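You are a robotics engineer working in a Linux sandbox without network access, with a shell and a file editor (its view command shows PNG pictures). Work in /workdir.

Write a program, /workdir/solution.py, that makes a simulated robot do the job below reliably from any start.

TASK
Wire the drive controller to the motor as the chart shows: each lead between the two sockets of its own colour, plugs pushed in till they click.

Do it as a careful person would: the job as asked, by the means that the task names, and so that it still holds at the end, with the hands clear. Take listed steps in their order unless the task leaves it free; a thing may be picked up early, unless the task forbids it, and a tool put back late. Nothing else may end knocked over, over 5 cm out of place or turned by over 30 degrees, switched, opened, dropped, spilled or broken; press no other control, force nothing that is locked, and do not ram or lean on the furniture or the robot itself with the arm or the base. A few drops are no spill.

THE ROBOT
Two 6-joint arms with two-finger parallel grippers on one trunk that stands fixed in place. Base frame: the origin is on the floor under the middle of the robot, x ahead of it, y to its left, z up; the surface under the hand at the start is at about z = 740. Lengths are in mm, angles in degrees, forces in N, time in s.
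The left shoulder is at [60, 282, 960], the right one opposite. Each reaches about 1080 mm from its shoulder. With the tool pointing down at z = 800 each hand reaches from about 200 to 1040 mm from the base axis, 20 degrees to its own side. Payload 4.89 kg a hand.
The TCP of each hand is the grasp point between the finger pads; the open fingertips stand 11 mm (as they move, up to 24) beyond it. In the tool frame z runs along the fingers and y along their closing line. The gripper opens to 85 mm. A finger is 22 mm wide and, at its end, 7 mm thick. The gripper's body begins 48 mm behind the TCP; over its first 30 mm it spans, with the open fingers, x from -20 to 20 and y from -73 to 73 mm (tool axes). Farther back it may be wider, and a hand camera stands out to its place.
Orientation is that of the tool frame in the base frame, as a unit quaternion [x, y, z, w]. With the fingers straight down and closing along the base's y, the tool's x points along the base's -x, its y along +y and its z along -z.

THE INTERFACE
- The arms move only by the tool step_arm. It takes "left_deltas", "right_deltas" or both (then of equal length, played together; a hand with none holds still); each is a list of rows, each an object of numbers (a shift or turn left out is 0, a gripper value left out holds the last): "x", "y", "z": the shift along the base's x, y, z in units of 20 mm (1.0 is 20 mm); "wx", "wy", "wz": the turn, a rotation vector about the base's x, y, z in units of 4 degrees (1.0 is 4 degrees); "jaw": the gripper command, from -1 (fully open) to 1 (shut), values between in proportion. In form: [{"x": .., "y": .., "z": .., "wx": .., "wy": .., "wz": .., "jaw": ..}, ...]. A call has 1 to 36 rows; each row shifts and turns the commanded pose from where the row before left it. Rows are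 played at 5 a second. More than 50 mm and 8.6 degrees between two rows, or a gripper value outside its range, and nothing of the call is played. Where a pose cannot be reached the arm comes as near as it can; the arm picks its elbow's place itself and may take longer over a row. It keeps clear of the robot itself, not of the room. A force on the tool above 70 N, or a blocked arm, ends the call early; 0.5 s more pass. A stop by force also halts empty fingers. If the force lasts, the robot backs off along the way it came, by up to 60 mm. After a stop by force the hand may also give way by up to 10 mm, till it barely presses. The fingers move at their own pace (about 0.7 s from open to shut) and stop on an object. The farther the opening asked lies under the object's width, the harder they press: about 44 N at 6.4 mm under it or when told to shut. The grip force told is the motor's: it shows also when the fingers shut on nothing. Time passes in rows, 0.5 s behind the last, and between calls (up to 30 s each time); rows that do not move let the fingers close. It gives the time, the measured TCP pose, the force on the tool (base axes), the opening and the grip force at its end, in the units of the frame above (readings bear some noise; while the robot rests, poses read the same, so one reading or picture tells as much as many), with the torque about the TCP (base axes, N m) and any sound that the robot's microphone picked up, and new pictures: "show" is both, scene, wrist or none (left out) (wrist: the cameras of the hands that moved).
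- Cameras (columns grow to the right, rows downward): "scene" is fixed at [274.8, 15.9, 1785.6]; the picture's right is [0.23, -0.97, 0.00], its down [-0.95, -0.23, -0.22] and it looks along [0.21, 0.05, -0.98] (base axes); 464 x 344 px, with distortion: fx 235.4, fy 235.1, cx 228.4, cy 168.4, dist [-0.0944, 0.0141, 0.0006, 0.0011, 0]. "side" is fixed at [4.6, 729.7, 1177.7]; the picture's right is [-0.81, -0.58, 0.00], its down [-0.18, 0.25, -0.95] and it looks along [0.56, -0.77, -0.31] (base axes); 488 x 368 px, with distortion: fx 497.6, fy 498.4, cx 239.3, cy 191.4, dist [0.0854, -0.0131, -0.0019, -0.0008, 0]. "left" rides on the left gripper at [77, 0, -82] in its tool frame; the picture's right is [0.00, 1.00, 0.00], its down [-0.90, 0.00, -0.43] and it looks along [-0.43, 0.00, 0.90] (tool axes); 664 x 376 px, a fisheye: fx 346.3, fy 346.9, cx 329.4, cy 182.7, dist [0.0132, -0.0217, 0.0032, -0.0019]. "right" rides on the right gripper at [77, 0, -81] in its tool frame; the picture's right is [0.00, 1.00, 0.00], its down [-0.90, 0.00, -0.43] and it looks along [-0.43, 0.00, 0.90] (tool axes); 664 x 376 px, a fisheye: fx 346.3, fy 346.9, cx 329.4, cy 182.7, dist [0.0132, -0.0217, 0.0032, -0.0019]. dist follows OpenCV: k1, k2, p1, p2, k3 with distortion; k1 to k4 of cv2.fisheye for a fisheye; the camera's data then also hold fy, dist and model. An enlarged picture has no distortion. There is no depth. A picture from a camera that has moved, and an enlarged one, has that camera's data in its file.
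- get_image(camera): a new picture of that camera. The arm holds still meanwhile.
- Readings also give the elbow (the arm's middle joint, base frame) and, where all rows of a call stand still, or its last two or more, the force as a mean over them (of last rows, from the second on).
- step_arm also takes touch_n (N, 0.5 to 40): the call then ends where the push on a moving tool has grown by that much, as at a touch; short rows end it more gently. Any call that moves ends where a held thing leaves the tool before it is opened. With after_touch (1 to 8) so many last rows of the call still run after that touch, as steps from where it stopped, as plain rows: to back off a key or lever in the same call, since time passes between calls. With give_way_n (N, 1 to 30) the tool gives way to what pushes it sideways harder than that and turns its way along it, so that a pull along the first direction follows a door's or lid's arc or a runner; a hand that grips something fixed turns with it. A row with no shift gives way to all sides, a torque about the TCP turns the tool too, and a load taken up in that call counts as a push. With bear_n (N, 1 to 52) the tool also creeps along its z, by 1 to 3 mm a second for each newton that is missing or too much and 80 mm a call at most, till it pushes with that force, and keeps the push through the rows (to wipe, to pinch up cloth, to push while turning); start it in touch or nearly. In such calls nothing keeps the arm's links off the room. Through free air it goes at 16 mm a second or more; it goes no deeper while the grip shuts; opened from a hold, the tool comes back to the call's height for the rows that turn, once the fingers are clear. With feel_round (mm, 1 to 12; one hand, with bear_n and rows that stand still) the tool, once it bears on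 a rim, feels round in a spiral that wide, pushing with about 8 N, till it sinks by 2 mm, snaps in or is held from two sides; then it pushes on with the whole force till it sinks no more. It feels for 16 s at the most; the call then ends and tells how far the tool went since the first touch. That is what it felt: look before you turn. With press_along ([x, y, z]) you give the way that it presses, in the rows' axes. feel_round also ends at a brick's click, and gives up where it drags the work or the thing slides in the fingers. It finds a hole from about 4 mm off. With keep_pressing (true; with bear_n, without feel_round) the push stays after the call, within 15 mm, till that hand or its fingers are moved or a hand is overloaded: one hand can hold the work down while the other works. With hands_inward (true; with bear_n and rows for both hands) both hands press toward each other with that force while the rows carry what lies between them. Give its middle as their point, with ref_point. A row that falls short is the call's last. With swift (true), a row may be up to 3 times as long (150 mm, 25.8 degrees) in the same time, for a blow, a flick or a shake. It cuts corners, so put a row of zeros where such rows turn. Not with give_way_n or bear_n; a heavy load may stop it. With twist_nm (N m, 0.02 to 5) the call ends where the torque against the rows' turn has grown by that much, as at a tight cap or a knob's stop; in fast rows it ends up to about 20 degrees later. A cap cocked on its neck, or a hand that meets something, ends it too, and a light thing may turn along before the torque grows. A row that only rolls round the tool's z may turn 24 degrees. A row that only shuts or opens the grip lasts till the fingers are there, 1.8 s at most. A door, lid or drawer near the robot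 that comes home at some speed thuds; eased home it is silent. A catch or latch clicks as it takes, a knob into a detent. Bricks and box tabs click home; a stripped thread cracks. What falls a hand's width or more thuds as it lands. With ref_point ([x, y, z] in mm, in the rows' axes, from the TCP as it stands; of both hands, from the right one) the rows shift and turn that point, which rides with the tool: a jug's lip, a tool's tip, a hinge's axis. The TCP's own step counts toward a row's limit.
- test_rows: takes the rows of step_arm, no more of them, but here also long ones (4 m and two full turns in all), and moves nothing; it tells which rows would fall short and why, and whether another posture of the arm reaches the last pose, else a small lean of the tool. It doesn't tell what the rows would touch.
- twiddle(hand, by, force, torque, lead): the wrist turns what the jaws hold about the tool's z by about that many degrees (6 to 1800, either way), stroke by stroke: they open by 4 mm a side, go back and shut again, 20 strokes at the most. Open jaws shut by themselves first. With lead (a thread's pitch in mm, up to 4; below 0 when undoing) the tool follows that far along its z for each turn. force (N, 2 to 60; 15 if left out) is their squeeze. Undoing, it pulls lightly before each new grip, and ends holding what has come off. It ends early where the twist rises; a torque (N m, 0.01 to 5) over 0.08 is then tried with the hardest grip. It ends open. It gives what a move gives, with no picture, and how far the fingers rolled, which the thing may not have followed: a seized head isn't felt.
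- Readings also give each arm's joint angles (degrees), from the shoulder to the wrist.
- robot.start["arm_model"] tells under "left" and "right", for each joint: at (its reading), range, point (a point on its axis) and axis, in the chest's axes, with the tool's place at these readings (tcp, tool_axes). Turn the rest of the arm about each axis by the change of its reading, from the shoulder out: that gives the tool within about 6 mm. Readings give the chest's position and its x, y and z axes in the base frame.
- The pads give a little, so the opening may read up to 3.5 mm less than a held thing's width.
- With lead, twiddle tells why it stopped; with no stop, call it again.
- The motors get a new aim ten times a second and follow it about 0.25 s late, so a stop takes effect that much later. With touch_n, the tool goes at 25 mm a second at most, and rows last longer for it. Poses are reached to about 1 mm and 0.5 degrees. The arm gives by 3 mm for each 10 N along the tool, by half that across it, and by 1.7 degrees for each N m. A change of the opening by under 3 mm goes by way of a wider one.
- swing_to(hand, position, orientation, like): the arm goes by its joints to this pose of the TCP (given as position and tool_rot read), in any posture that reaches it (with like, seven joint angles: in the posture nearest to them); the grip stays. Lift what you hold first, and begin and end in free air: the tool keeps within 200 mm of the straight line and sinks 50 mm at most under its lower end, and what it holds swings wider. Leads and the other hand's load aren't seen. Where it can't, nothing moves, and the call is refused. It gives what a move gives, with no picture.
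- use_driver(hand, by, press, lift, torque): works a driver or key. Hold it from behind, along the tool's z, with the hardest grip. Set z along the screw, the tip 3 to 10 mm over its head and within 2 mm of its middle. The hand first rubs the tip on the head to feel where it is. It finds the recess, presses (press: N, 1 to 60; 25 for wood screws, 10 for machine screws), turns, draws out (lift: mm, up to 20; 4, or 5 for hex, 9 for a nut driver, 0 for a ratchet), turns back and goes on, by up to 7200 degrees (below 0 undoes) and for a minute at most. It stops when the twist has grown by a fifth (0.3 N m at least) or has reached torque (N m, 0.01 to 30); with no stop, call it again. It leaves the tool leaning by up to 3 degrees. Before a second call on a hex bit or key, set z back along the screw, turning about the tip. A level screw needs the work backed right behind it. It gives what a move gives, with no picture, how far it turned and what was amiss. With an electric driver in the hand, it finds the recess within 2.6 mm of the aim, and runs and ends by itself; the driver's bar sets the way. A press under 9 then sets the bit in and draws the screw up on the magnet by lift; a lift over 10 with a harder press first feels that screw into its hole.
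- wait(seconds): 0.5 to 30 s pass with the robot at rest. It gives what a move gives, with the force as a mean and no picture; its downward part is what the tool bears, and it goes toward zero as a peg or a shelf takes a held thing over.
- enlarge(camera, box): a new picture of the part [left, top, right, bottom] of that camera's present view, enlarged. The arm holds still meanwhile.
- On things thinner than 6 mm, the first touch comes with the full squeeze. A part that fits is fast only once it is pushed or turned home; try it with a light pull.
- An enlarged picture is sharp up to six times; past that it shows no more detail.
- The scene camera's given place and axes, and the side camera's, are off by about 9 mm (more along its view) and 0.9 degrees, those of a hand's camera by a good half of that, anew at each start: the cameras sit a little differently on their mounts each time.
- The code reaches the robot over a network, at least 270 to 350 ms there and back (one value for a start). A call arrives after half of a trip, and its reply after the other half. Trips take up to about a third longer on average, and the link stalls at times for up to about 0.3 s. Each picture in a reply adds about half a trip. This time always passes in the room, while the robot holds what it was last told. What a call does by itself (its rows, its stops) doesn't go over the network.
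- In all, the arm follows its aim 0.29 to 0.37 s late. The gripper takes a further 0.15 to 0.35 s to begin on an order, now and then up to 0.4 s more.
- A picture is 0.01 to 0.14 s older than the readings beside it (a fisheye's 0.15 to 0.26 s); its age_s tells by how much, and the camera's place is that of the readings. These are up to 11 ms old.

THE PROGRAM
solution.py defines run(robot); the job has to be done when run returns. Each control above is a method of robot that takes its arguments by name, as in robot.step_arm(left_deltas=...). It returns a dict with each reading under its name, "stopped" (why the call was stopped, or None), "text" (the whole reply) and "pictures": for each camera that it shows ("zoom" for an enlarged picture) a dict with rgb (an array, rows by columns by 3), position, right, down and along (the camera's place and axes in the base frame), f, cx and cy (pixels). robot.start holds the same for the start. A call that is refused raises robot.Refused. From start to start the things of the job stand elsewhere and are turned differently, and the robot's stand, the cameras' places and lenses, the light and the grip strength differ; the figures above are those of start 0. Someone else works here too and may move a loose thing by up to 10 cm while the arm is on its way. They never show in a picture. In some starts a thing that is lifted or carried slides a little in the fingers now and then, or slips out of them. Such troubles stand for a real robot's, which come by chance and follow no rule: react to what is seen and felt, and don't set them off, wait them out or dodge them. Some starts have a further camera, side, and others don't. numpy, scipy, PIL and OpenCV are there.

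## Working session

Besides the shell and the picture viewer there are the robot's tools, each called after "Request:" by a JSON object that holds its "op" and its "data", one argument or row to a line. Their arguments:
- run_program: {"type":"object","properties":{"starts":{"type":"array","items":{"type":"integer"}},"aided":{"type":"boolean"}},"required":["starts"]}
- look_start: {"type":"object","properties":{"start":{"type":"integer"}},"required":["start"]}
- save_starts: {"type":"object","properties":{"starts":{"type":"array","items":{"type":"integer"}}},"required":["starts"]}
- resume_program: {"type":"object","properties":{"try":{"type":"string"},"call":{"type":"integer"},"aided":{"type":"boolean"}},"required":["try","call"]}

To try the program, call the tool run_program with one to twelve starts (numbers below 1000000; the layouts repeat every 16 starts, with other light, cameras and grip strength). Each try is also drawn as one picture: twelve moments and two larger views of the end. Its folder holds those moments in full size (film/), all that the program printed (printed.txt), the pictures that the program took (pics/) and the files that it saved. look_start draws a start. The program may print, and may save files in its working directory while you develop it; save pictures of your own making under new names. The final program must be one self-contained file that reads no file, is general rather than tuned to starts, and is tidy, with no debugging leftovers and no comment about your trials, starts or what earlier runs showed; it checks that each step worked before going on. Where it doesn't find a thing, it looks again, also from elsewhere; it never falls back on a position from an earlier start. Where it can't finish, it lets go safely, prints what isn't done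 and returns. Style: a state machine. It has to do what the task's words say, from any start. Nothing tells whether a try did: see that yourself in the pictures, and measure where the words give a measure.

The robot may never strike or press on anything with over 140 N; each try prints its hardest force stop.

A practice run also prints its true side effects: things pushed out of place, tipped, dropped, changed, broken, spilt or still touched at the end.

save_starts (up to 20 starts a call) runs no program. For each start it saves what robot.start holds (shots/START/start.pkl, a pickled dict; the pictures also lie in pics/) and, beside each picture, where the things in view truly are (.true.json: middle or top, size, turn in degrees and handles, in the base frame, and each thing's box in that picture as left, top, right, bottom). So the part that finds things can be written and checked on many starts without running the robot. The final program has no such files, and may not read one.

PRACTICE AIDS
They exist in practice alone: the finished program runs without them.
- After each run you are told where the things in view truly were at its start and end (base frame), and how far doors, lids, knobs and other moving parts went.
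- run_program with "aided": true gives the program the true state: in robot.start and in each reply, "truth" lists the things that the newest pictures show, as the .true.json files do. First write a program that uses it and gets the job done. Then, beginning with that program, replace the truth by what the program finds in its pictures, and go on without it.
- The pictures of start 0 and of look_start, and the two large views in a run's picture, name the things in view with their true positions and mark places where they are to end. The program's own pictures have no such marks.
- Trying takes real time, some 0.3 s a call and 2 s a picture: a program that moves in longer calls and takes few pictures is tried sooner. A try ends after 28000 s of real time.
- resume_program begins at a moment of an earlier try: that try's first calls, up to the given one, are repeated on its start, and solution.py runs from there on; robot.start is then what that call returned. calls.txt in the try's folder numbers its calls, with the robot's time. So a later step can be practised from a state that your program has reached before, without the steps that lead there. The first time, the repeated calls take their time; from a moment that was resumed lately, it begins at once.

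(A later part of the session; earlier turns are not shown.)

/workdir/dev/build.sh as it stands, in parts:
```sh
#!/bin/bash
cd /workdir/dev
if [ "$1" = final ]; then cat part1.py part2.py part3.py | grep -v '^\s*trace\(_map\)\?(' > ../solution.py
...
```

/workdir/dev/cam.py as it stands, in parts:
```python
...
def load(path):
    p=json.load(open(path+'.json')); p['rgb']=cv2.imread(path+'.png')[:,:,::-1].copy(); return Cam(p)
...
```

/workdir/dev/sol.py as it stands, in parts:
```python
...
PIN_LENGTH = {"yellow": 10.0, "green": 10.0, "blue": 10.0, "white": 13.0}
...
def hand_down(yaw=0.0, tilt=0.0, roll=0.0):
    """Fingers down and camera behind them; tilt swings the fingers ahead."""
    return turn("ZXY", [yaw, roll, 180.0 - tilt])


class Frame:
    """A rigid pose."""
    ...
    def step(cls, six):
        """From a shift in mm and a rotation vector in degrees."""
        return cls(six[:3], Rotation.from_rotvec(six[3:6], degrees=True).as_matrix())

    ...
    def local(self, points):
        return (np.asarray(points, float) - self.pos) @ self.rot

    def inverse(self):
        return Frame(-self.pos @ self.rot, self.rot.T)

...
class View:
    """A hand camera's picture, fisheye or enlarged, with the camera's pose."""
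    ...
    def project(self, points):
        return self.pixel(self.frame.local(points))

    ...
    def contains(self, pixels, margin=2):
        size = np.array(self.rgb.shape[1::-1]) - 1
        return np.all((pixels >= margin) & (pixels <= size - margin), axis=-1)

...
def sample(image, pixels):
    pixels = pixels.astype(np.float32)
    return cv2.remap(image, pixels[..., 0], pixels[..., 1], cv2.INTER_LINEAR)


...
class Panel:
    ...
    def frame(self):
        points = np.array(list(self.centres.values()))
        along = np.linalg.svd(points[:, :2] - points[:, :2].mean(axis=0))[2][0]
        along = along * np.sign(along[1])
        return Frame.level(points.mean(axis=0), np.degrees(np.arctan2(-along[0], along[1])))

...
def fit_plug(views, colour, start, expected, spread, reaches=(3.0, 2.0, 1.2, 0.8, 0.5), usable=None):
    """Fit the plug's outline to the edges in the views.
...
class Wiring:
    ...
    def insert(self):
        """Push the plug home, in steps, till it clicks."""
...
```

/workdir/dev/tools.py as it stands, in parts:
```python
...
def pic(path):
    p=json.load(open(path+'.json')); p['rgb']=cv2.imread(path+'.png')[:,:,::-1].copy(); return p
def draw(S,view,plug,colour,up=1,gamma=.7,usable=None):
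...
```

```bash
cd /workdir; cat dev/tools.py dev/mont.py; ls shots/3 shots/3/pics; cat dev/t3.py | head -50
```

```text
import json,cv2,numpy as np,pickle
np.set_printoptions(suppress=True,precision=2,linewidth=170)
def pic(path):
    p=json.load(open(path+'.json')); p['rgb']=cv2.imread(path+'.png')[:,:,::-1].copy(); return p
def draw(S,view,plug,colour,up=1,gamma=.7,usable=None):
    im=(255*(view.rgb/255)**gamma).astype(np.uint8)[:,:,::-1].copy()
    im=cv2.resize(im,None,fx=up,fy=up,interpolation=cv2.INTER_CUBIC)
    pts,n,sc=S.plug_outline(view,plug,colour)
    if usable is not None: pts=pts[usable(view,plug(pts))]
    for p in (view.project(plug(pts))+.5)*up-.5:
        cv2.circle(im,(int(round(p[0]*16)),int(round(p[1]*16))),16,(0,0,255),-1,cv2.LINE_AA,4)
    return im
import sys,glob
from PIL import Image, ImageDraw
def mont(files,cols,out,scale=1.0,rot=False):
    ims=[Image.open(f).convert('RGB') for f in files]
    if rot: ims=[i.rotate(180) for i in ims]
    ims=[i.resize((int(i.width*scale),int(i.height*scale)),Image.LANCZOS) for i in ims]
    w=max(i.width for i in ims); h=max(i.height for i in ims)
    W=Image.new('RGB',(w*cols,h*((len(ims)+cols-1)//cols)))
    for k,(i,f) in enumerate(zip(ims,files)):
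        ImageDraw.Draw(i).text((3,3),f.replace('/pics','').replace('runs/','')[-28:-4],fill=(255,0,255))
        W.paste(i,((k%cols)*w,(k//cols)*h))
    W.save(out)
if __name__=='__main__':
    mont(sys.argv[4:],int(sys.argv[2]),sys.argv[1],float(sys.argv[3]))
shots/3:
pics
start.pkl

shots/3/pics:
000_left.json
000_left.png
000_left.true.json
000_right.json
000_right.png
000_right.true.json
000_scene.json
000_scene.png
000_scene.true.json
000_side.json
000_side.png
000_side.true.json
import part1 as S
from part1 import *
from tools import *
m,p=pickle.load(open('/tmp/cal1_left.pkl','rb'))
log=pickle.load(open('../runs/008_start1/log.pkl','rb'))
zs=[o['pictures']['zoom'] for n,k,o in log if n=='enlarge']
ims=[]
def setshape(c,x):
    S.BODY_LENGTH,S.BODY_WIDTH[c],S.BODY_HEIGHT,S.BODY_ROUNDING,S.SLEEVE_LENGTH=x[:5]; S.SLEEVE_RADII=tuple(x[5:7])
for c,vs,pos,yaw in (('blue',zs[0::2],[563.5,114.5,748.6],-2),('white',zs[1::2],[597,163.5,748.6],-3)):
    vs=[View(z,m) for z in vs]; e=Frame.level(pos,yaw)
    x=np.array([31.5,S.BODY_WIDTH[c],16,2.6,10,4.8,3.5]); setshape(c,x)
    f,sh=fit_plug(vs,c,e,e,[10,10,10,5,5,10]); print(f.six(),sh)
    for it in range(3):
        E=[]
        for v in vs:
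            st=cv2.GaussianBlur(colour_strength(v.rgb,c),(0,0),.8)
            pts,n,sc=plug_outline(v,f,c,0.4); k=pts[:,0]<S.BODY_LENGTH/2+.01; pts,n=pts[k],n[k]
            px=v.project(f(pts)); off,steep=find_edges(st,px,n,.8*sc); E.append(((px+n*off[:,None])[steep>6],sc))
        def res(y):
            setshape(c,y[6:]); g=f@Frame.step(y[:6]); parts=plug_parts(c); out=[]
            for v,(e_,sc) in zip(vs,E):
                hs=[cv2.convexHull(v.project(g(parts[k])).astype(np.float32)) for k in ('body','sleeve')]
                out+=[max(cv2.pointPolygonTest(h,tuple(q),True) for h in hs)/sc for q in e_]
            return np.array(out)
        def jac(y):
            return np.stack([(res(y+.03*d)-res(y-.03*d))/.06 for d in np.eye(13)],1)
        s=least_squares(res,np.r_[np.zeros(6),x],jac=jac,loss='cauchy',f_scale=.1,max_nfev=10)
        x=s.x[6:]; setshape(c,x); f=f@Frame.step(s.x[:6]); print(c,x,f.six(),np.median(abs(s.fun)))
    for v in (vs[1],vs[4]):
        im=draw(S,v,f,c,2); c0=(v.project(f.pos)*2).astype(int); ims.append(im[max(c0[1]-400,0):,max(c0[0]-400,0):][:800,:800])
        if c=='blue': print('scale',v.focal[0]/v.frame.local(f.pos)[2])
cv2.imwrite('/tmp/m.png',cv2.resize(np.hstack([cv2.copyMakeBorder(i,0,800-i.shape[0],0,800-i.shape[1],0) for i in ims]),None,fx=.55,fy=.55,interpolation=cv2.INTER_AREA))
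```

```bash
cd /workdir/dev; cat > /tmp/lay.py <<'E'
import sys; sys.path.insert(0,'/workdir/dev')
import sol as S, json, pickle
from tools import *
ims=[]
for s in range(16):
    T={}
    for cam in ('scene','side','left','right'):
        try: J=json.load(open(f'/workdir/shots/{s}/pics/000_{cam}.true.json'))
        except Exception: continue
        J=J if isinstance(J,list) else J.get('things',J)
        for t in J:
            if 'plug' in t['name']: T[(t['name'],round(t['centre'][1]/5))]=t
    print(s,' '.join('%s(%d,%d,%d)'%(t['name'][0],t['centre'][0],t['centre'][1],t['yaw']+90) for t in sorted(T.values(),key=lambda t:-t['centre'][1])))
    cy=np.mean([t['centre'][1] for t in T.values()]); cx=np.mean([t['centre'][0] for t in T.values()])
    x,y=np.meshgrid(np.arange(cx+150,cx-230,-1.25),np.arange(cy+330,cy-330,-1.25),indexing='ij')
    P=np.stack([x,y,np.full_like(x,745)],-1)
    out=np.zeros(x.shape+(3,)); best=np.full(x.shape,1e9)
    for h in ('left','right'):
        v=S.View(pic(f'/workdir/shots/{s}/pics/000_{h}')); px=v.project(P); ok=v.contains(px)&(px[...,1]<290)
        d=np.linalg.norm(P-v.frame.pos,axis=-1); b=ok&(d<best); out[b]=S.sample(v.rgb,px)[b]; best[b]=d[b]
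    im=(255*(out/255)**.8).astype(np.uint8)[:,:,::-1].copy(); cv2.putText(im,str(s),(5,20),0,.7,(255,0,255),2); ims.append(im[:304,:528])
cv2.imwrite('/tmp/m.png',np.vstack([np.hstack(ims[k:k+3]+[ims[0]*0]*(3-len(ims[k:k+3]))) for k in range(0,16,3)]))
E
python3 /tmp/lay.py
```

```text
0 w(411,188,4) b(397,150,4) g(391,111,-2) y(388,46,1) y(391,-144,1) g(381,-178,-1) b(428,-239,4) w(443,-301,4)
1 w(598,163,-3) b(563,114,-2) g(544,45,2) y(525,7,17) y(581,-175,17) g(563,-226,8) b(582,-276,2) w(571,-326,-3)
2 w(571,158,-2) b(523,104,18) g(546,45,-2) y(556,1,7) y(580,-188,7) g(533,-245,-4) b(609,-275,11) w(558,-332,-2)
3 w(482,57,-3) b(483,13,-1) g(457,-37,2) y(465,-81,-6) y(445,-270,-6) g(467,-327,2) b(478,-377,-1) w(457,-432,-3)
4 w(548,230,-9) b(563,184,3) g(435,151,13) y(523,107,12) y(563,-79,12) g(509,-134,13) b(509,-201,-1) w(469,-253,-9)
5 w(558,188,6) b(514,146,4) g(514,104,4) y(489,45,37) y(604,-106,37) g(535,-185,4) b(540,-243,4) w(605,-300,5)
6 g(456,189,6) y(343,144,24) w(458,143,1) b(450,89,-12) y(392,-61,11) g(459,-99,4) b(365,-284,-10) w(467,-346,1)
7 w(565,154,-7) b(613,94,-2) g(554,37,5) y(552,-6,-13) y(509,-172,-3) g(598,-243,9) b(596,-296,-3) w(501,-332,-7)
8 w(457,174,-6) b(491,113,-3) g(503,58,-6) y(452,1,11) y(487,-185,11) g(474,-230,-6) b(467,-276,-3) w(408,-314,-6)
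9 w(533,192,2) b(528,105,-10) g(487,47,5) y(548,7,7) y(570,-181,7) g(515,-242,6) b(460,-280,-10) w(552,-297,0)
10 w(441,326,1) b(408,218,-6) g(411,158,11) y(418,107,-7) y(400,-73,-2) g(459,-127,9) w(448,-164,1) b(366,-170,-6)
11 w(455,151,1) b(495,106,3) g(383,59,16) y(489,13,-8) y(461,-175,-8) g(489,-202,18) b(507,-284,2) w(462,-339,1)
12 w(399,34,10) b(483,-9,-3) g(446,-58,5) y(453,-107,10) y(486,-294,10) g(472,-347,5) b(464,-398,-3) w(485,-449,10)
13 b(443,301,4) w(422,249,6) g(388,163,-5) y(430,113,-10) y(396,-74,-10) b(469,-89,4) g(353,-123,-5) w(470,-239,6)
14 w(481,147,-8) b(426,92,8) g(471,37,4) y(479,-6,-20) y(398,-179,-22) g(489,-250,3) b(480,-295,8) w(412,-338,-8)
15 w(467,137,2) b(393,116,18) g(457,69,-9) y(512,-1,-9) y(482,-189,-9) g(412,-216,-7) b(515,-253,15) w(481,-352,2)
```

View /tmp/m.png

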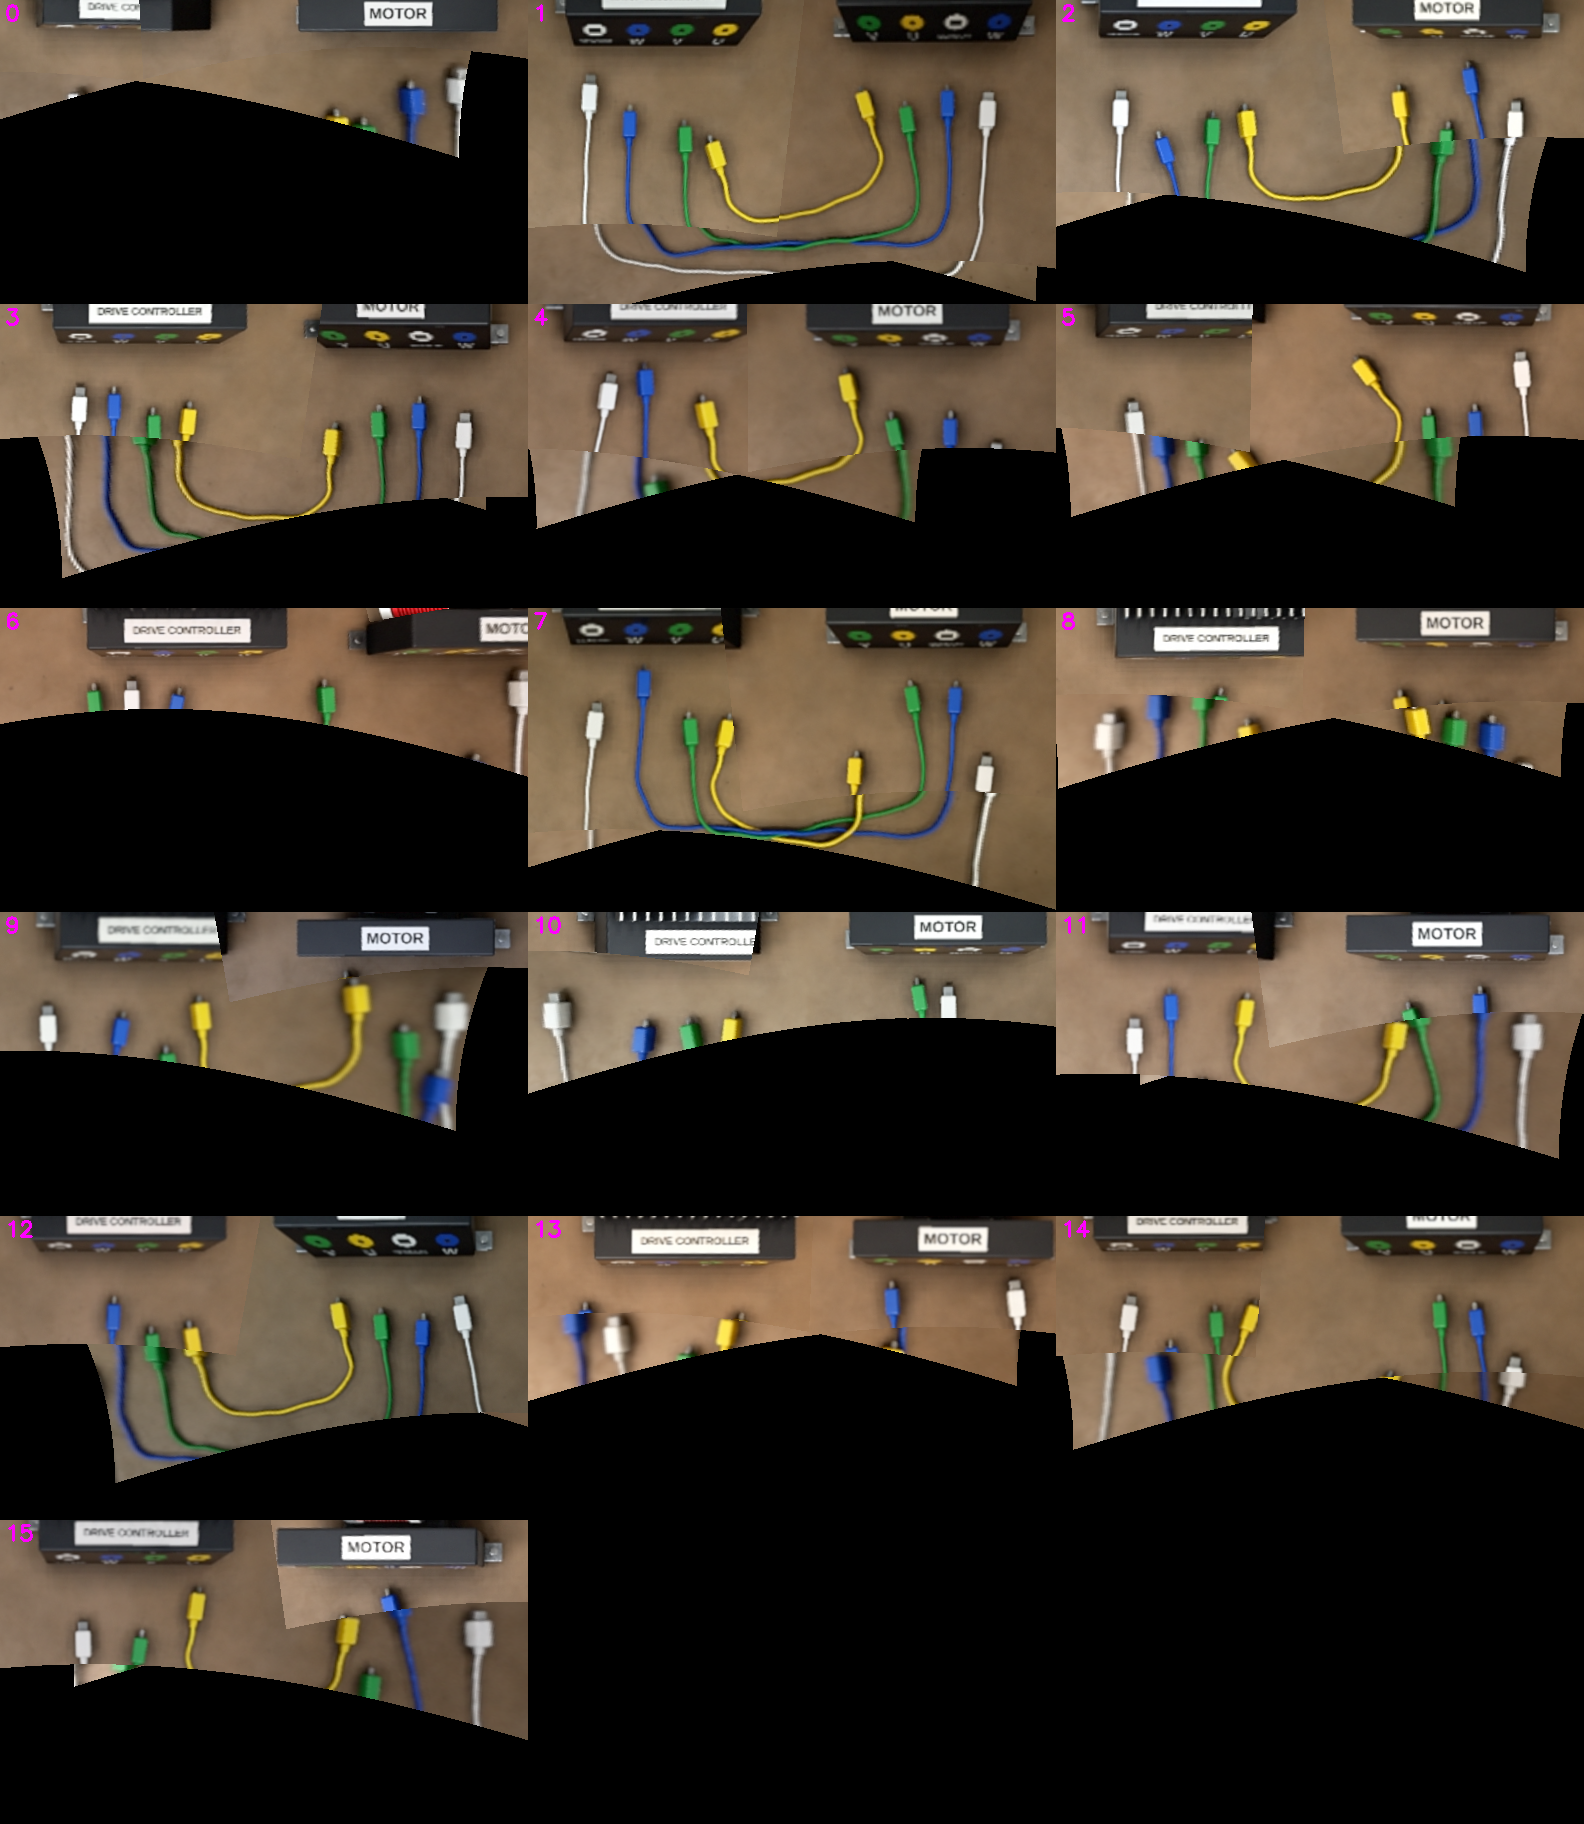

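```bash
cd /workdir; cat > /tmp/a.py <<'E'
import pickle,numpy as np
np.set_printoptions(suppress=True,precision=2,linewidth=170)
L=pickle.load(open('runs/009_start1/log.pkl','rb'))['log']
prev=None; acc={'left':np.zeros(3),'right':np.zeros(3)}
for i,(n,kw,o) in enumerate(L):
    if n!='step_arm': continue
    if prev is not None:
        for h in ('left','right'):
            if h+'_deltas' in kw:
                c=20*np.array([[r.get(k,0) for k in 'xyz'] for r in kw[h+'_deltas']]).sum(0)
                m=np.array(o[h+'_position'])-prev[h+'_position']; acc[h]+=m-c
                if 45<i<130 and np.linalg.norm(c)<60 and h=='left': print(i+1,h,len(kw[h+'_deltas']),'cmd',c,'res',m-c,'acc',acc[h],'F',o[h+'_ft_force'], 'J',o[h+'_joint angles'])
    prev=o
E
python3 /tmp/a.py | cut -c1-200
```

```text
49 left 3 cmd [ -0.64  -0.77 -15.53] res [0.44 0.27 0.53] acc [-0.1   2.36  0.08] F [-0.2, -0.6, 0.6] J [29.2, 31.2, 0.0, 102.4, 133.8, 89.9, 46.1]
50 left 11 cmd [ -0.44  -0.27 -45.53] res [0.94 0.37 0.23] acc [0.84 2.73 0.31] F [-0.2, 0.0, -0.4] J [29.2, 35.8, 0.0, 103.5, 139.4, 89.9, 46.1]
51 left 1 cmd [0 0 0] res [0.1 0.  0.1] acc [0.94 2.73 0.41] F [-0.4, -0.1, -0.1] J [29.1, 35.8, 0.0, 103.1, 138.7, 89.8, 46.0]
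55 left 7 cmd [38.02 -0.25 -0.79] res [0.48 1.35 0.29] acc [0.4  4.27 1.5 ] F [-0.2, -0.2, -0.5] J [25.0, 41.4, 0.0, 86.4, 128.0, 90.0, 25.0]
56 left 3 cmd [-0.55 -0.97  0.12] res [ 0.25 -0.03 -0.22] acc [0.66 4.23 1.28] F [-1.0, 0.8, -0.5] J [25.0, 41.4, 0.0, 86.3, 128.0, 90.0, 25.1]
57 left 6 cmd [ 9.   -0.01  0.  ] res [-1.3  -0.69 -0.1 ] acc [-0.64  3.55  1.18] F [-3.0, -0.1, -0.2] J [24.8, 42.3, 0.0, 84.6, 126.9, 90.1, 24.6]
58 left 6 cmd [ 8.62 -0.01  0.  ] res [-2.52 -0.09  0.2 ] acc [-3.16  3.46  1.38] F [-8.9, 3.4, 0.8] J [24.6, 42.9, 0.0, 83.2, 125.8, 90.1, 24.5]
59 left 4 cmd [-3.98  0.01  0.  ] res [ 3.88 -0.01 -0.3 ] acc [0.72 3.45 1.08] F [0.7, 1.7, 1.6] J [24.7, 42.7, 0.0, 83.8, 126.8, 90.2, 24.6]
60 left 3 cmd [-1.03  0.    0.  ] res [0.93 0.1  0.  ] acc [1.65 3.55 1.08] F [4.4, 1.8, 0.2] J [24.7, 42.7, 0.0, 84.0, 127.1, 90.3, 24.6]
61 left 1 cmd [0 0 0] res [0. 0. 0.] acc [1.65 3.55 1.08] F [-0.3, 0.3, 0.2] J [24.7, 42.7, 0.0, 84.0, 127.1, 90.3, 24.6]
62 left 4 cmd [ 0.    0.   52.27] res [-1.    0.   -0.47] acc [0.65 3.55 0.61] F [0.1, -0.5, 1.6] J [24.7, 38.8, 0.0, 81.9, 120.7, 90.1, 24.6]
67 left 3 cmd [ -3.72   0.44 -17.73] res [-0.18  0.26 -0.17] acc [0.07 3.95 0.4 ] F [0.2, -0.5, -0.3] J [25.3, 30.2, 0.0, 104.2, 134.3, 90.3, 26.4]
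68 left 10 cmd [  0.18  -0.26 -44.83] res [-0.08 -0.84  0.43] acc [-0.01  3.1   0.83] F [0.8, -0.1, -0.3] J [25.2, 34.8, 0.0, 105.3, 140.0, 89.8, 26.3]
69 left 1 cmd [0 0 0] res [0.1 0.  0.1] acc [0.09 3.1  0.93] F [0.2, 0.0, 0.8] J [25.2, 34.8, 0.0, 105.3, 140.0, 89.8, 26.3]
73 left 7 cmd [37.45 -0.11 -0.06] res [ 0.15  1.31 -0.44] acc [-0.21  4.46  0.55] F [0.6, -0.3, -0.4] J [21.0, 38.3, 0.0, 92.0, 130.2, 89.8, 21.1]
74 left 3 cmd [-0.08 -1.35  0.66] res [-0.42 -0.75  0.14] acc [-0.63  3.71  0.69] F [0.6, 0.1, -0.8] J [21.2, 38.3, 0.0, 91.8, 130.0, 89.8, 21.2]
75 left 6 cmd [ 9.   -0.01  0.  ] res [-0.8   0.31  0.  ] acc [-1.43  4.02  0.69] F [-4.0, 2.4, 1.0] J [20.9, 39.1, 0.0, 90.3, 129.1, 89.8, 21.1]
76 left 6 cmd [ 8.76 -0.01  0.  ] res [-2.56  0.01  0.1 ] acc [-3.99  4.03  0.79] F [-9.4, 1.8, 4.4] J [20.7, 39.7, 0.0, 89.1, 128.5, 89.8, 20.8]
77 left 4 cmd [-4.01  0.01  0.  ] res [ 3.91 -0.11 -0.1 ] acc [-0.08  3.93  0.69] F [-0.4, 2.3, 0.8] J [20.8, 39.6, 0.0, 89.4, 128.9, 89.9, 21.0]
78 left 3 cmd [-1.56  0.    0.  ] res [ 1.46  0.1  -0.1 ] acc [1.38 4.03 0.59] F [5.8, 3.0, 0.0] J [20.8, 39.5, 0.0, 89.7, 129.4, 90.0, 21.0]
79 left 1 cmd [0 0 0] res [ 0.   0.  -0.1] acc [1.38 4.03 0.49] F [-0.3, 0.3, 0.0] J [20.8, 39.6, 0.0, 89.7, 129.4, 90.0, 21.0]
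80 left 4 cmd [ 0.    0.   51.37] res [-2.7  -0.7   0.13] acc [-1.32  3.33  0.62] F [-0.5, 0.4, 0.2] J [20.9, 35.4, 0.0, 87.7, 122.8, 89.9, 20.6]
85 left 3 cmd [ -2.07   1.03 -16.63] res [ 0.87  0.87 -0.77] acc [ 0.28  3.32 -0.09] F [-0.1, 0.1, -0.7] J [17.8, 27.9, 0.0, 108.4, 136.2, 89.8, 11.8]
86 left 10 cmd [ -0.87  -0.87 -44.23] res [-1.03 -0.13  0.33] acc [-0.75  3.19  0.24] F [0.1, -0.5, 0.7] J [18.2, 32.6, 0.0, 109.7, 142.4, 90.4, 11.8]
87 left 1 cmd [0 0 0] res [0.1 0.1 0. ] acc [-0.65  3.29  0.24] F [-0.1, 0.0, -1.1] J [18.2, 32.6, 0.0, 109.7, 142.4, 90.4, 11.8]
88 left 24 cmd [ 32.8  -10.93  32.01] res [ 0.2  -0.77 -0.21] acc [-0.45  2.52  0.03] F [-0.3, 0.5, 0.4] J [18.1, 32.5, 0.0, 102.9, 135.4, 89.9, 18.1]
91 left 7 cmd [36.8   0.71  0.21] res [-0.5   0.09  0.79] acc [-0.95  2.6   0.81] F [-0.1, -0.2, -1.1] J [17.0, 35.5, 0.0, 97.1, 132.6, 89.9, 17.0]
92 left 3 cmd [ 0.63 -0.01 -0.87] res [ 0.47 -0.19 -0.13] acc [-0.48  2.41  0.68] F [-0.4, -0.3, -0.1] J [17.0, 35.7, 0.0, 96.9, 132.7, 89.9, 17.0]
93 left 6 cmd [ 9.   -0.01  0.  ] res [-1.6  -0.29  0.1 ] acc [-2.08  2.12  0.78] F [-4.9, -0.3, 3.2] J [16.8, 36.4, 0.0, 95.6, 132.0, 89.8, 16.7]
94 left 6 cmd [ 8.54 -0.01  0.  ] res [-1.74  0.11  0.  ] acc [-3.82  2.23  0.78] F [-10.8, -2.0, 3.0] J [16.6, 37.1, 0.0, 94.2, 131.0, 89.8, 16.5]
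95 left 4 cmd [-4.26  0.01  0.  ] res [ 4.06  0.09 -0.2 ] acc [0.24 2.33 0.58] F [5.8, -3.6, 0.2] J [16.6, 36.9, 0.0, 94.9, 132.1, 89.8, 16.4]
96 left 3 cmd [-0.02  0.    0.  ] res [ 0.02 -0.    0.  ] acc [0.27 2.33 0.58] F [3.8, -3.9, 0.4] J [16.6, 36.9, 0.0, 94.9, 132.1, 89.8, 16.4]
97 left 1 cmd [0 0 0] res [ 0.  -0.1  0. ] acc [0.27 2.23 0.58] F [0.0, -0.7, 0.5] J [16.6, 36.9, 0.0, 94.9, 132.1, 89.8, 16.4]
98 left 4 cmd [ 0.    0.   51.97] res [-2.3   1.2  -1.67] acc [-2.03  3.43 -1.09] F [0.4, 0.5, 0.1] J [16.5, 32.5, 0.0, 93.2, 125.5, 89.7, 16.3]
103 left 3 cmd [  3.64  -0.4  -16.33] res [0.66 0.6  0.53] acc [-1.41  2.86 -0.1 ] F [-0.1, -0.2, 0.0] J [12.4, 28.3, 0.0, 107.6, 136.1, 90.1, 9.3]
104 left 11 cmd [ -0.66  -0.6  -45.53] res [ 0.96 -0.4  -0.87] acc [-0.46  2.45 -0.97] F [0.6, 0.1, 0.2] J [12.6, 33.3, 0.0, 108.6, 142.1, 90.1, 9.4]
105 left 1 cmd [0 0 0] res [0.1 0.  0.1] acc [-0.36  2.45 -0.87] F [0.0, -0.3, 1.0] J [12.5, 33.4, 0.0, 108.2, 141.3, 90.0, 9.4]
106 left 19 cmd [-2.44 -8.35 31.91] res [-1.16 -0.35  0.29] acc [-1.52  2.1  -0.58] F [0.6, 0.3, 0.0] J [13.5, 29.9, 0.0, 107.8, 137.9, 90.1, 13.4]
109 left 7 cmd [38.16  0.3  -0.29] res [-0.06 -0.8  -0.21] acc [-1.58  1.31 -0.79] F [0.7, -0.2, 0.5] J [12.7, 33.4, 0.0, 101.5, 134.9, 90.1, 12.6]
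110 left 3 cmd [-0.1   1.1   0.58] res [0.6  1.   0.62] acc [-0.98  2.31 -0.17] F [0.1, 0.6, -0.4] J [12.5, 33.2, 0.0, 101.5, 134.9, 90.1, 12.5]
111 left 6 cmd [ 9.   -0.01  0.  ] res [-4.3   0.21 -1.4 ] acc [-5.28  2.52 -1.57] F [-10.9, 0.4, 1.1] J [12.3, 33.9, 0.0, 100.3, 133.7, 89.9, 12.3]
112 left 11 cmd [-20.     0.03   0.  ] res [ 4.1  -0.43  0.7 ] acc [-1.18  2.09 -0.87] F [1.0, 0.7, 0.2] J [12.7, 32.3, 0.0, 103.4, 135.8, 90.1, 12.7]
113 left 9 cmd [  0.     0.   -30.93] res [-0.1   0.    0.63] acc [-1.28  2.09 -0.24] F [-0.1, -1.0, -0.9] J [12.7, 35.4, 0.0, 104.1, 139.6, 90.1, 12.7]
114 left 1 cmd [0 0 0] res [0.1 0.  0. ] acc [-1.18  2.09 -0.24] F [0.9, -0.3, -0.4] J [12.7, 35.5, 0.0, 103.7, 138.8, 90.0, 12.7]
120 left 3 cmd [  2.98  -0.56 -19.13] res [-1.08  0.06  0.03] acc [-3.    2.39  0.68] F [-0.6, 0.0, 0.2] J [12.7, 30.7, 0.0, 103.5, 134.6, 90.3, 11.5]
121 left 11 cmd [  1.08  -0.06 -45.03] res [ 1.42  0.26 -1.37] acc [-1.58  2.66 -0.69] F [-0.2, -0.6, 0.6] J [12.5, 35.6, 0.0, 104.3, 140.2, 89.8, 11.3]
122 left 1 cmd [0 0 0] res [ 0.1 -0.1  0.1] acc [-1.48  2.56 -0.59] F [-0.4, 0.0, 0.7] J [12.4, 35.7, 0.0, 103.9, 139.3, 89.8, 11.3]
123 left 23 cmd [-26.5   -2.65  31.99] res [-0.7  -0.65 -0.19] acc [-2.18  1.91 -0.78] F [0.0, 0.0, 0.3] J [13.6, 30.1, 0.0, 107.6, 138.1, 90.3, 13.9]
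126 left 7 cmd [37.7   0.59  0.19] res [ 0.5   0.71 -0.49] acc [-1.69  2.61 -1.27] F [0.5, -0.2, -0.8] J [12.4, 33.4, 0.0, 101.6, 135.3, 89.8, 12.2]
127 left 3 cmd [-0.35 -0.74  0.46] res [ 0.35 -0.46  0.44] acc [-1.34  2.15 -0.83] F [-0.8, -0.3, 0.4] J [12.5, 33.4, 0.0, 101.5, 135.1, 89.8, 12.3]
128 left 6 cmd [ 9.   -0.01  0.  ] res [-1.7   0.31 -0.6 ] acc [-3.04  2.47 -1.43] F [-2.7, -2.5, 0.3] J [12.3, 34.1, 0.0, 100.2, 134.4, 89.7, 12.0]
129 left 7 cmd [11.7  -0.02  0.  ] res [-2.   -0.58  0.1 ] acc [-5.04  1.89 -1.33] F [-8.7, -0.4, 0.4] J [12.2, 35.1, 0.0, 98.2, 133.0, 89.7, 12.0]
130 left 4 cmd [-3.94  0.01  0.  ] res [ 3.84 -0.01 -0.2 ] acc [-1.2   1.88 -1.53] F [3.2, -0.3, -3.3] J [12.2, 35.0, 0.0, 98.6, 133.9, 89.8, 12.0]
```

```bash
cd /workdir/dev; cat > /tmp/b.py <<'E'
import sys; sys.path.insert(0,'/workdir/dev')
import sol as S
from tools import *
D=pickle.load(open('/workdir/runs/009_start1/log.pkl','rb'))
ims=[]
for n,h,c,six in (('049','right','white',[594.21,-286.49,780.24,0.47,3.37,-0.03]),('136','left','white',[592.01,156.63,781.75,0.01,2.9,0.32]),('094','left','green',[595.8,56.08,780.8,-0.22,-0.18,-0.01])):
    v=S.View(pic(f'/workdir/runs/009_start1/pics/{n}_zoom'),S.Frame.step(D['mounts'][h]))
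    ims.append(draw(S,v,S.Frame.step(np.array(six)),c)[:,130:540])
cv2.imwrite('/tmp/m.png',np.hstack(ims))
E
python3 /tmp/b.py
```

```text
(no output)
```

View /tmp/m.png

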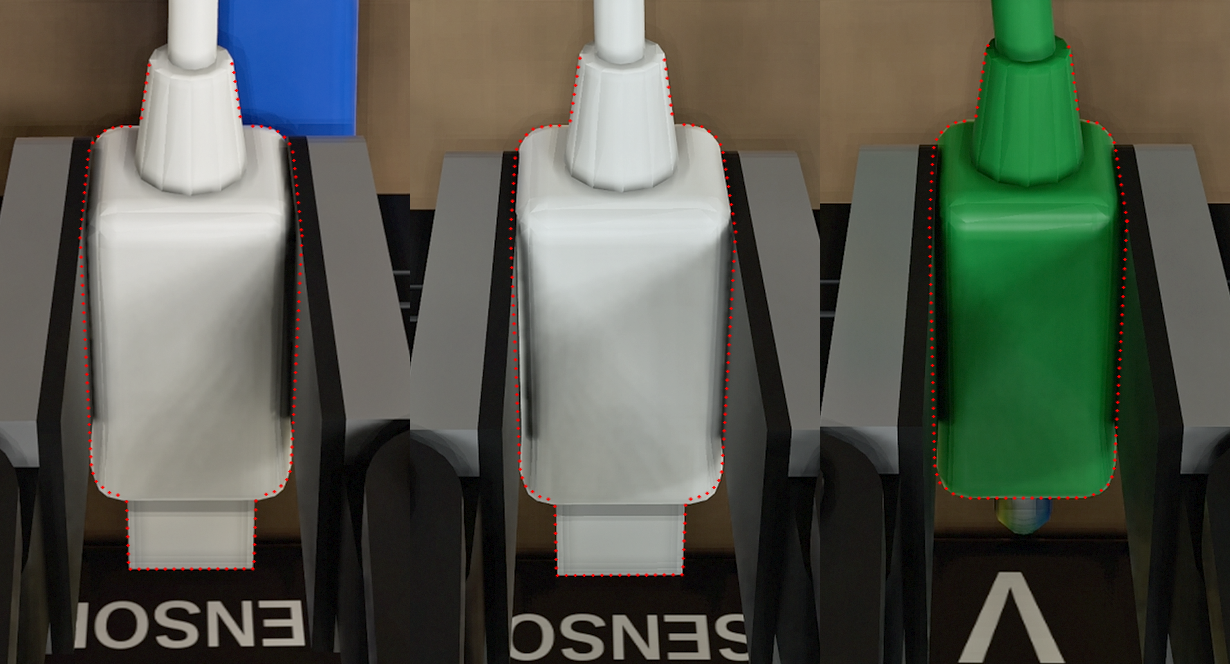

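```bash
cd /workdir/dev; cat > /tmp/b.py <<'E'
import sys; sys.path.insert(0,'/workdir/dev')
import sol as S
from tools import *
from scipy.spatial.transform import Rotation as R
D=pickle.load(open('/workdir/runs/009_start1/log.pkl','rb')); L=D['log']
def tool(i,h):
    o=L[i-1][2]; return S.Frame(o[h+'_position'],R.from_quat(o[h+'_tool_rot']).as_matrix())
cases=(('049','right',34,[-5.37,0,17.5]),('136','left',106,[-3.03,0,16.84]),('155','left',123,[-2.58,0,16.43]))
for ln,sec in ((13,(12,8)),(12.5,(12,8)),(12,(12,8)),(12,(12,7)),(12.5,(12,7)),(12,(12,6)),(13,(12,6)),(11.5,(12,8))):
  S.PIN_LENGTH['white']=ln; S.BLADE_SECTION=sec; out=[]
  for n,h,i,held in cases:
    v=S.View(pic(f'/workdir/runs/009_start1/pics/{n}_zoom'),S.Frame.step(D['mounts'][h])); T=tool(i,h)
    e=T@S.Frame(held,S.hand_down().T)
    p,sh=S.fit_plug([v],'white',e,e,(5,1,5,.5,8,1),usable=lambda _,P:np.abs(T.local(P)[:,1])<7.8)
    out+=[(e.inverse()@p).six()[[0,2,4]],round(sh,2)]
  print(ln,sec,*out)
E
python3 /tmp/b.py
```

```text
13 (12, 8) [-0.43  0.86  3.26] 0.93 [-0.9   1.46  3.23] 0.93 [-1.02  1.7   2.99] 0.93
12.5 (12, 8) [-0.68  1.33  2.92] 1.0 [-0.89  1.49  2.41] 0.95 [-1.22  2.12  2.58] 0.98
12 (12, 8) [-0.27  0.77  1.53] 1.0 [-0.52  1.02  1.1 ] 0.97 [-0.97  1.79  1.39] 1.0
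12 (12, 7) [0.1  0.29 0.05] 1.0 [-0.54  1.14  0.18] 1.0 [-0.72  1.44 -0.07] 1.0
12.5 (12, 7) [-0.29  0.8   1.38] 1.0 [-0.75  1.39  1.32] 1.0 [-0.98  1.81  1.24] 1.0
12 (12, 6) [ 0.5  -0.22 -1.47] 1.0 [-0.16  0.62 -1.37] 1.0 [-0.29  0.82 -1.74] 1.0
13 (12, 6) [-0.27  0.75  1.14] 1.0 [-0.81  1.49  1.28] 1.0 [-0.98  1.81  1.08] 1.0
11.5 (12, 8) [0.03 0.39 0.29] 1.0 [-0.52  1.1   0.25] 1.0 [-0.72  1.43  0.04] 1.0
```

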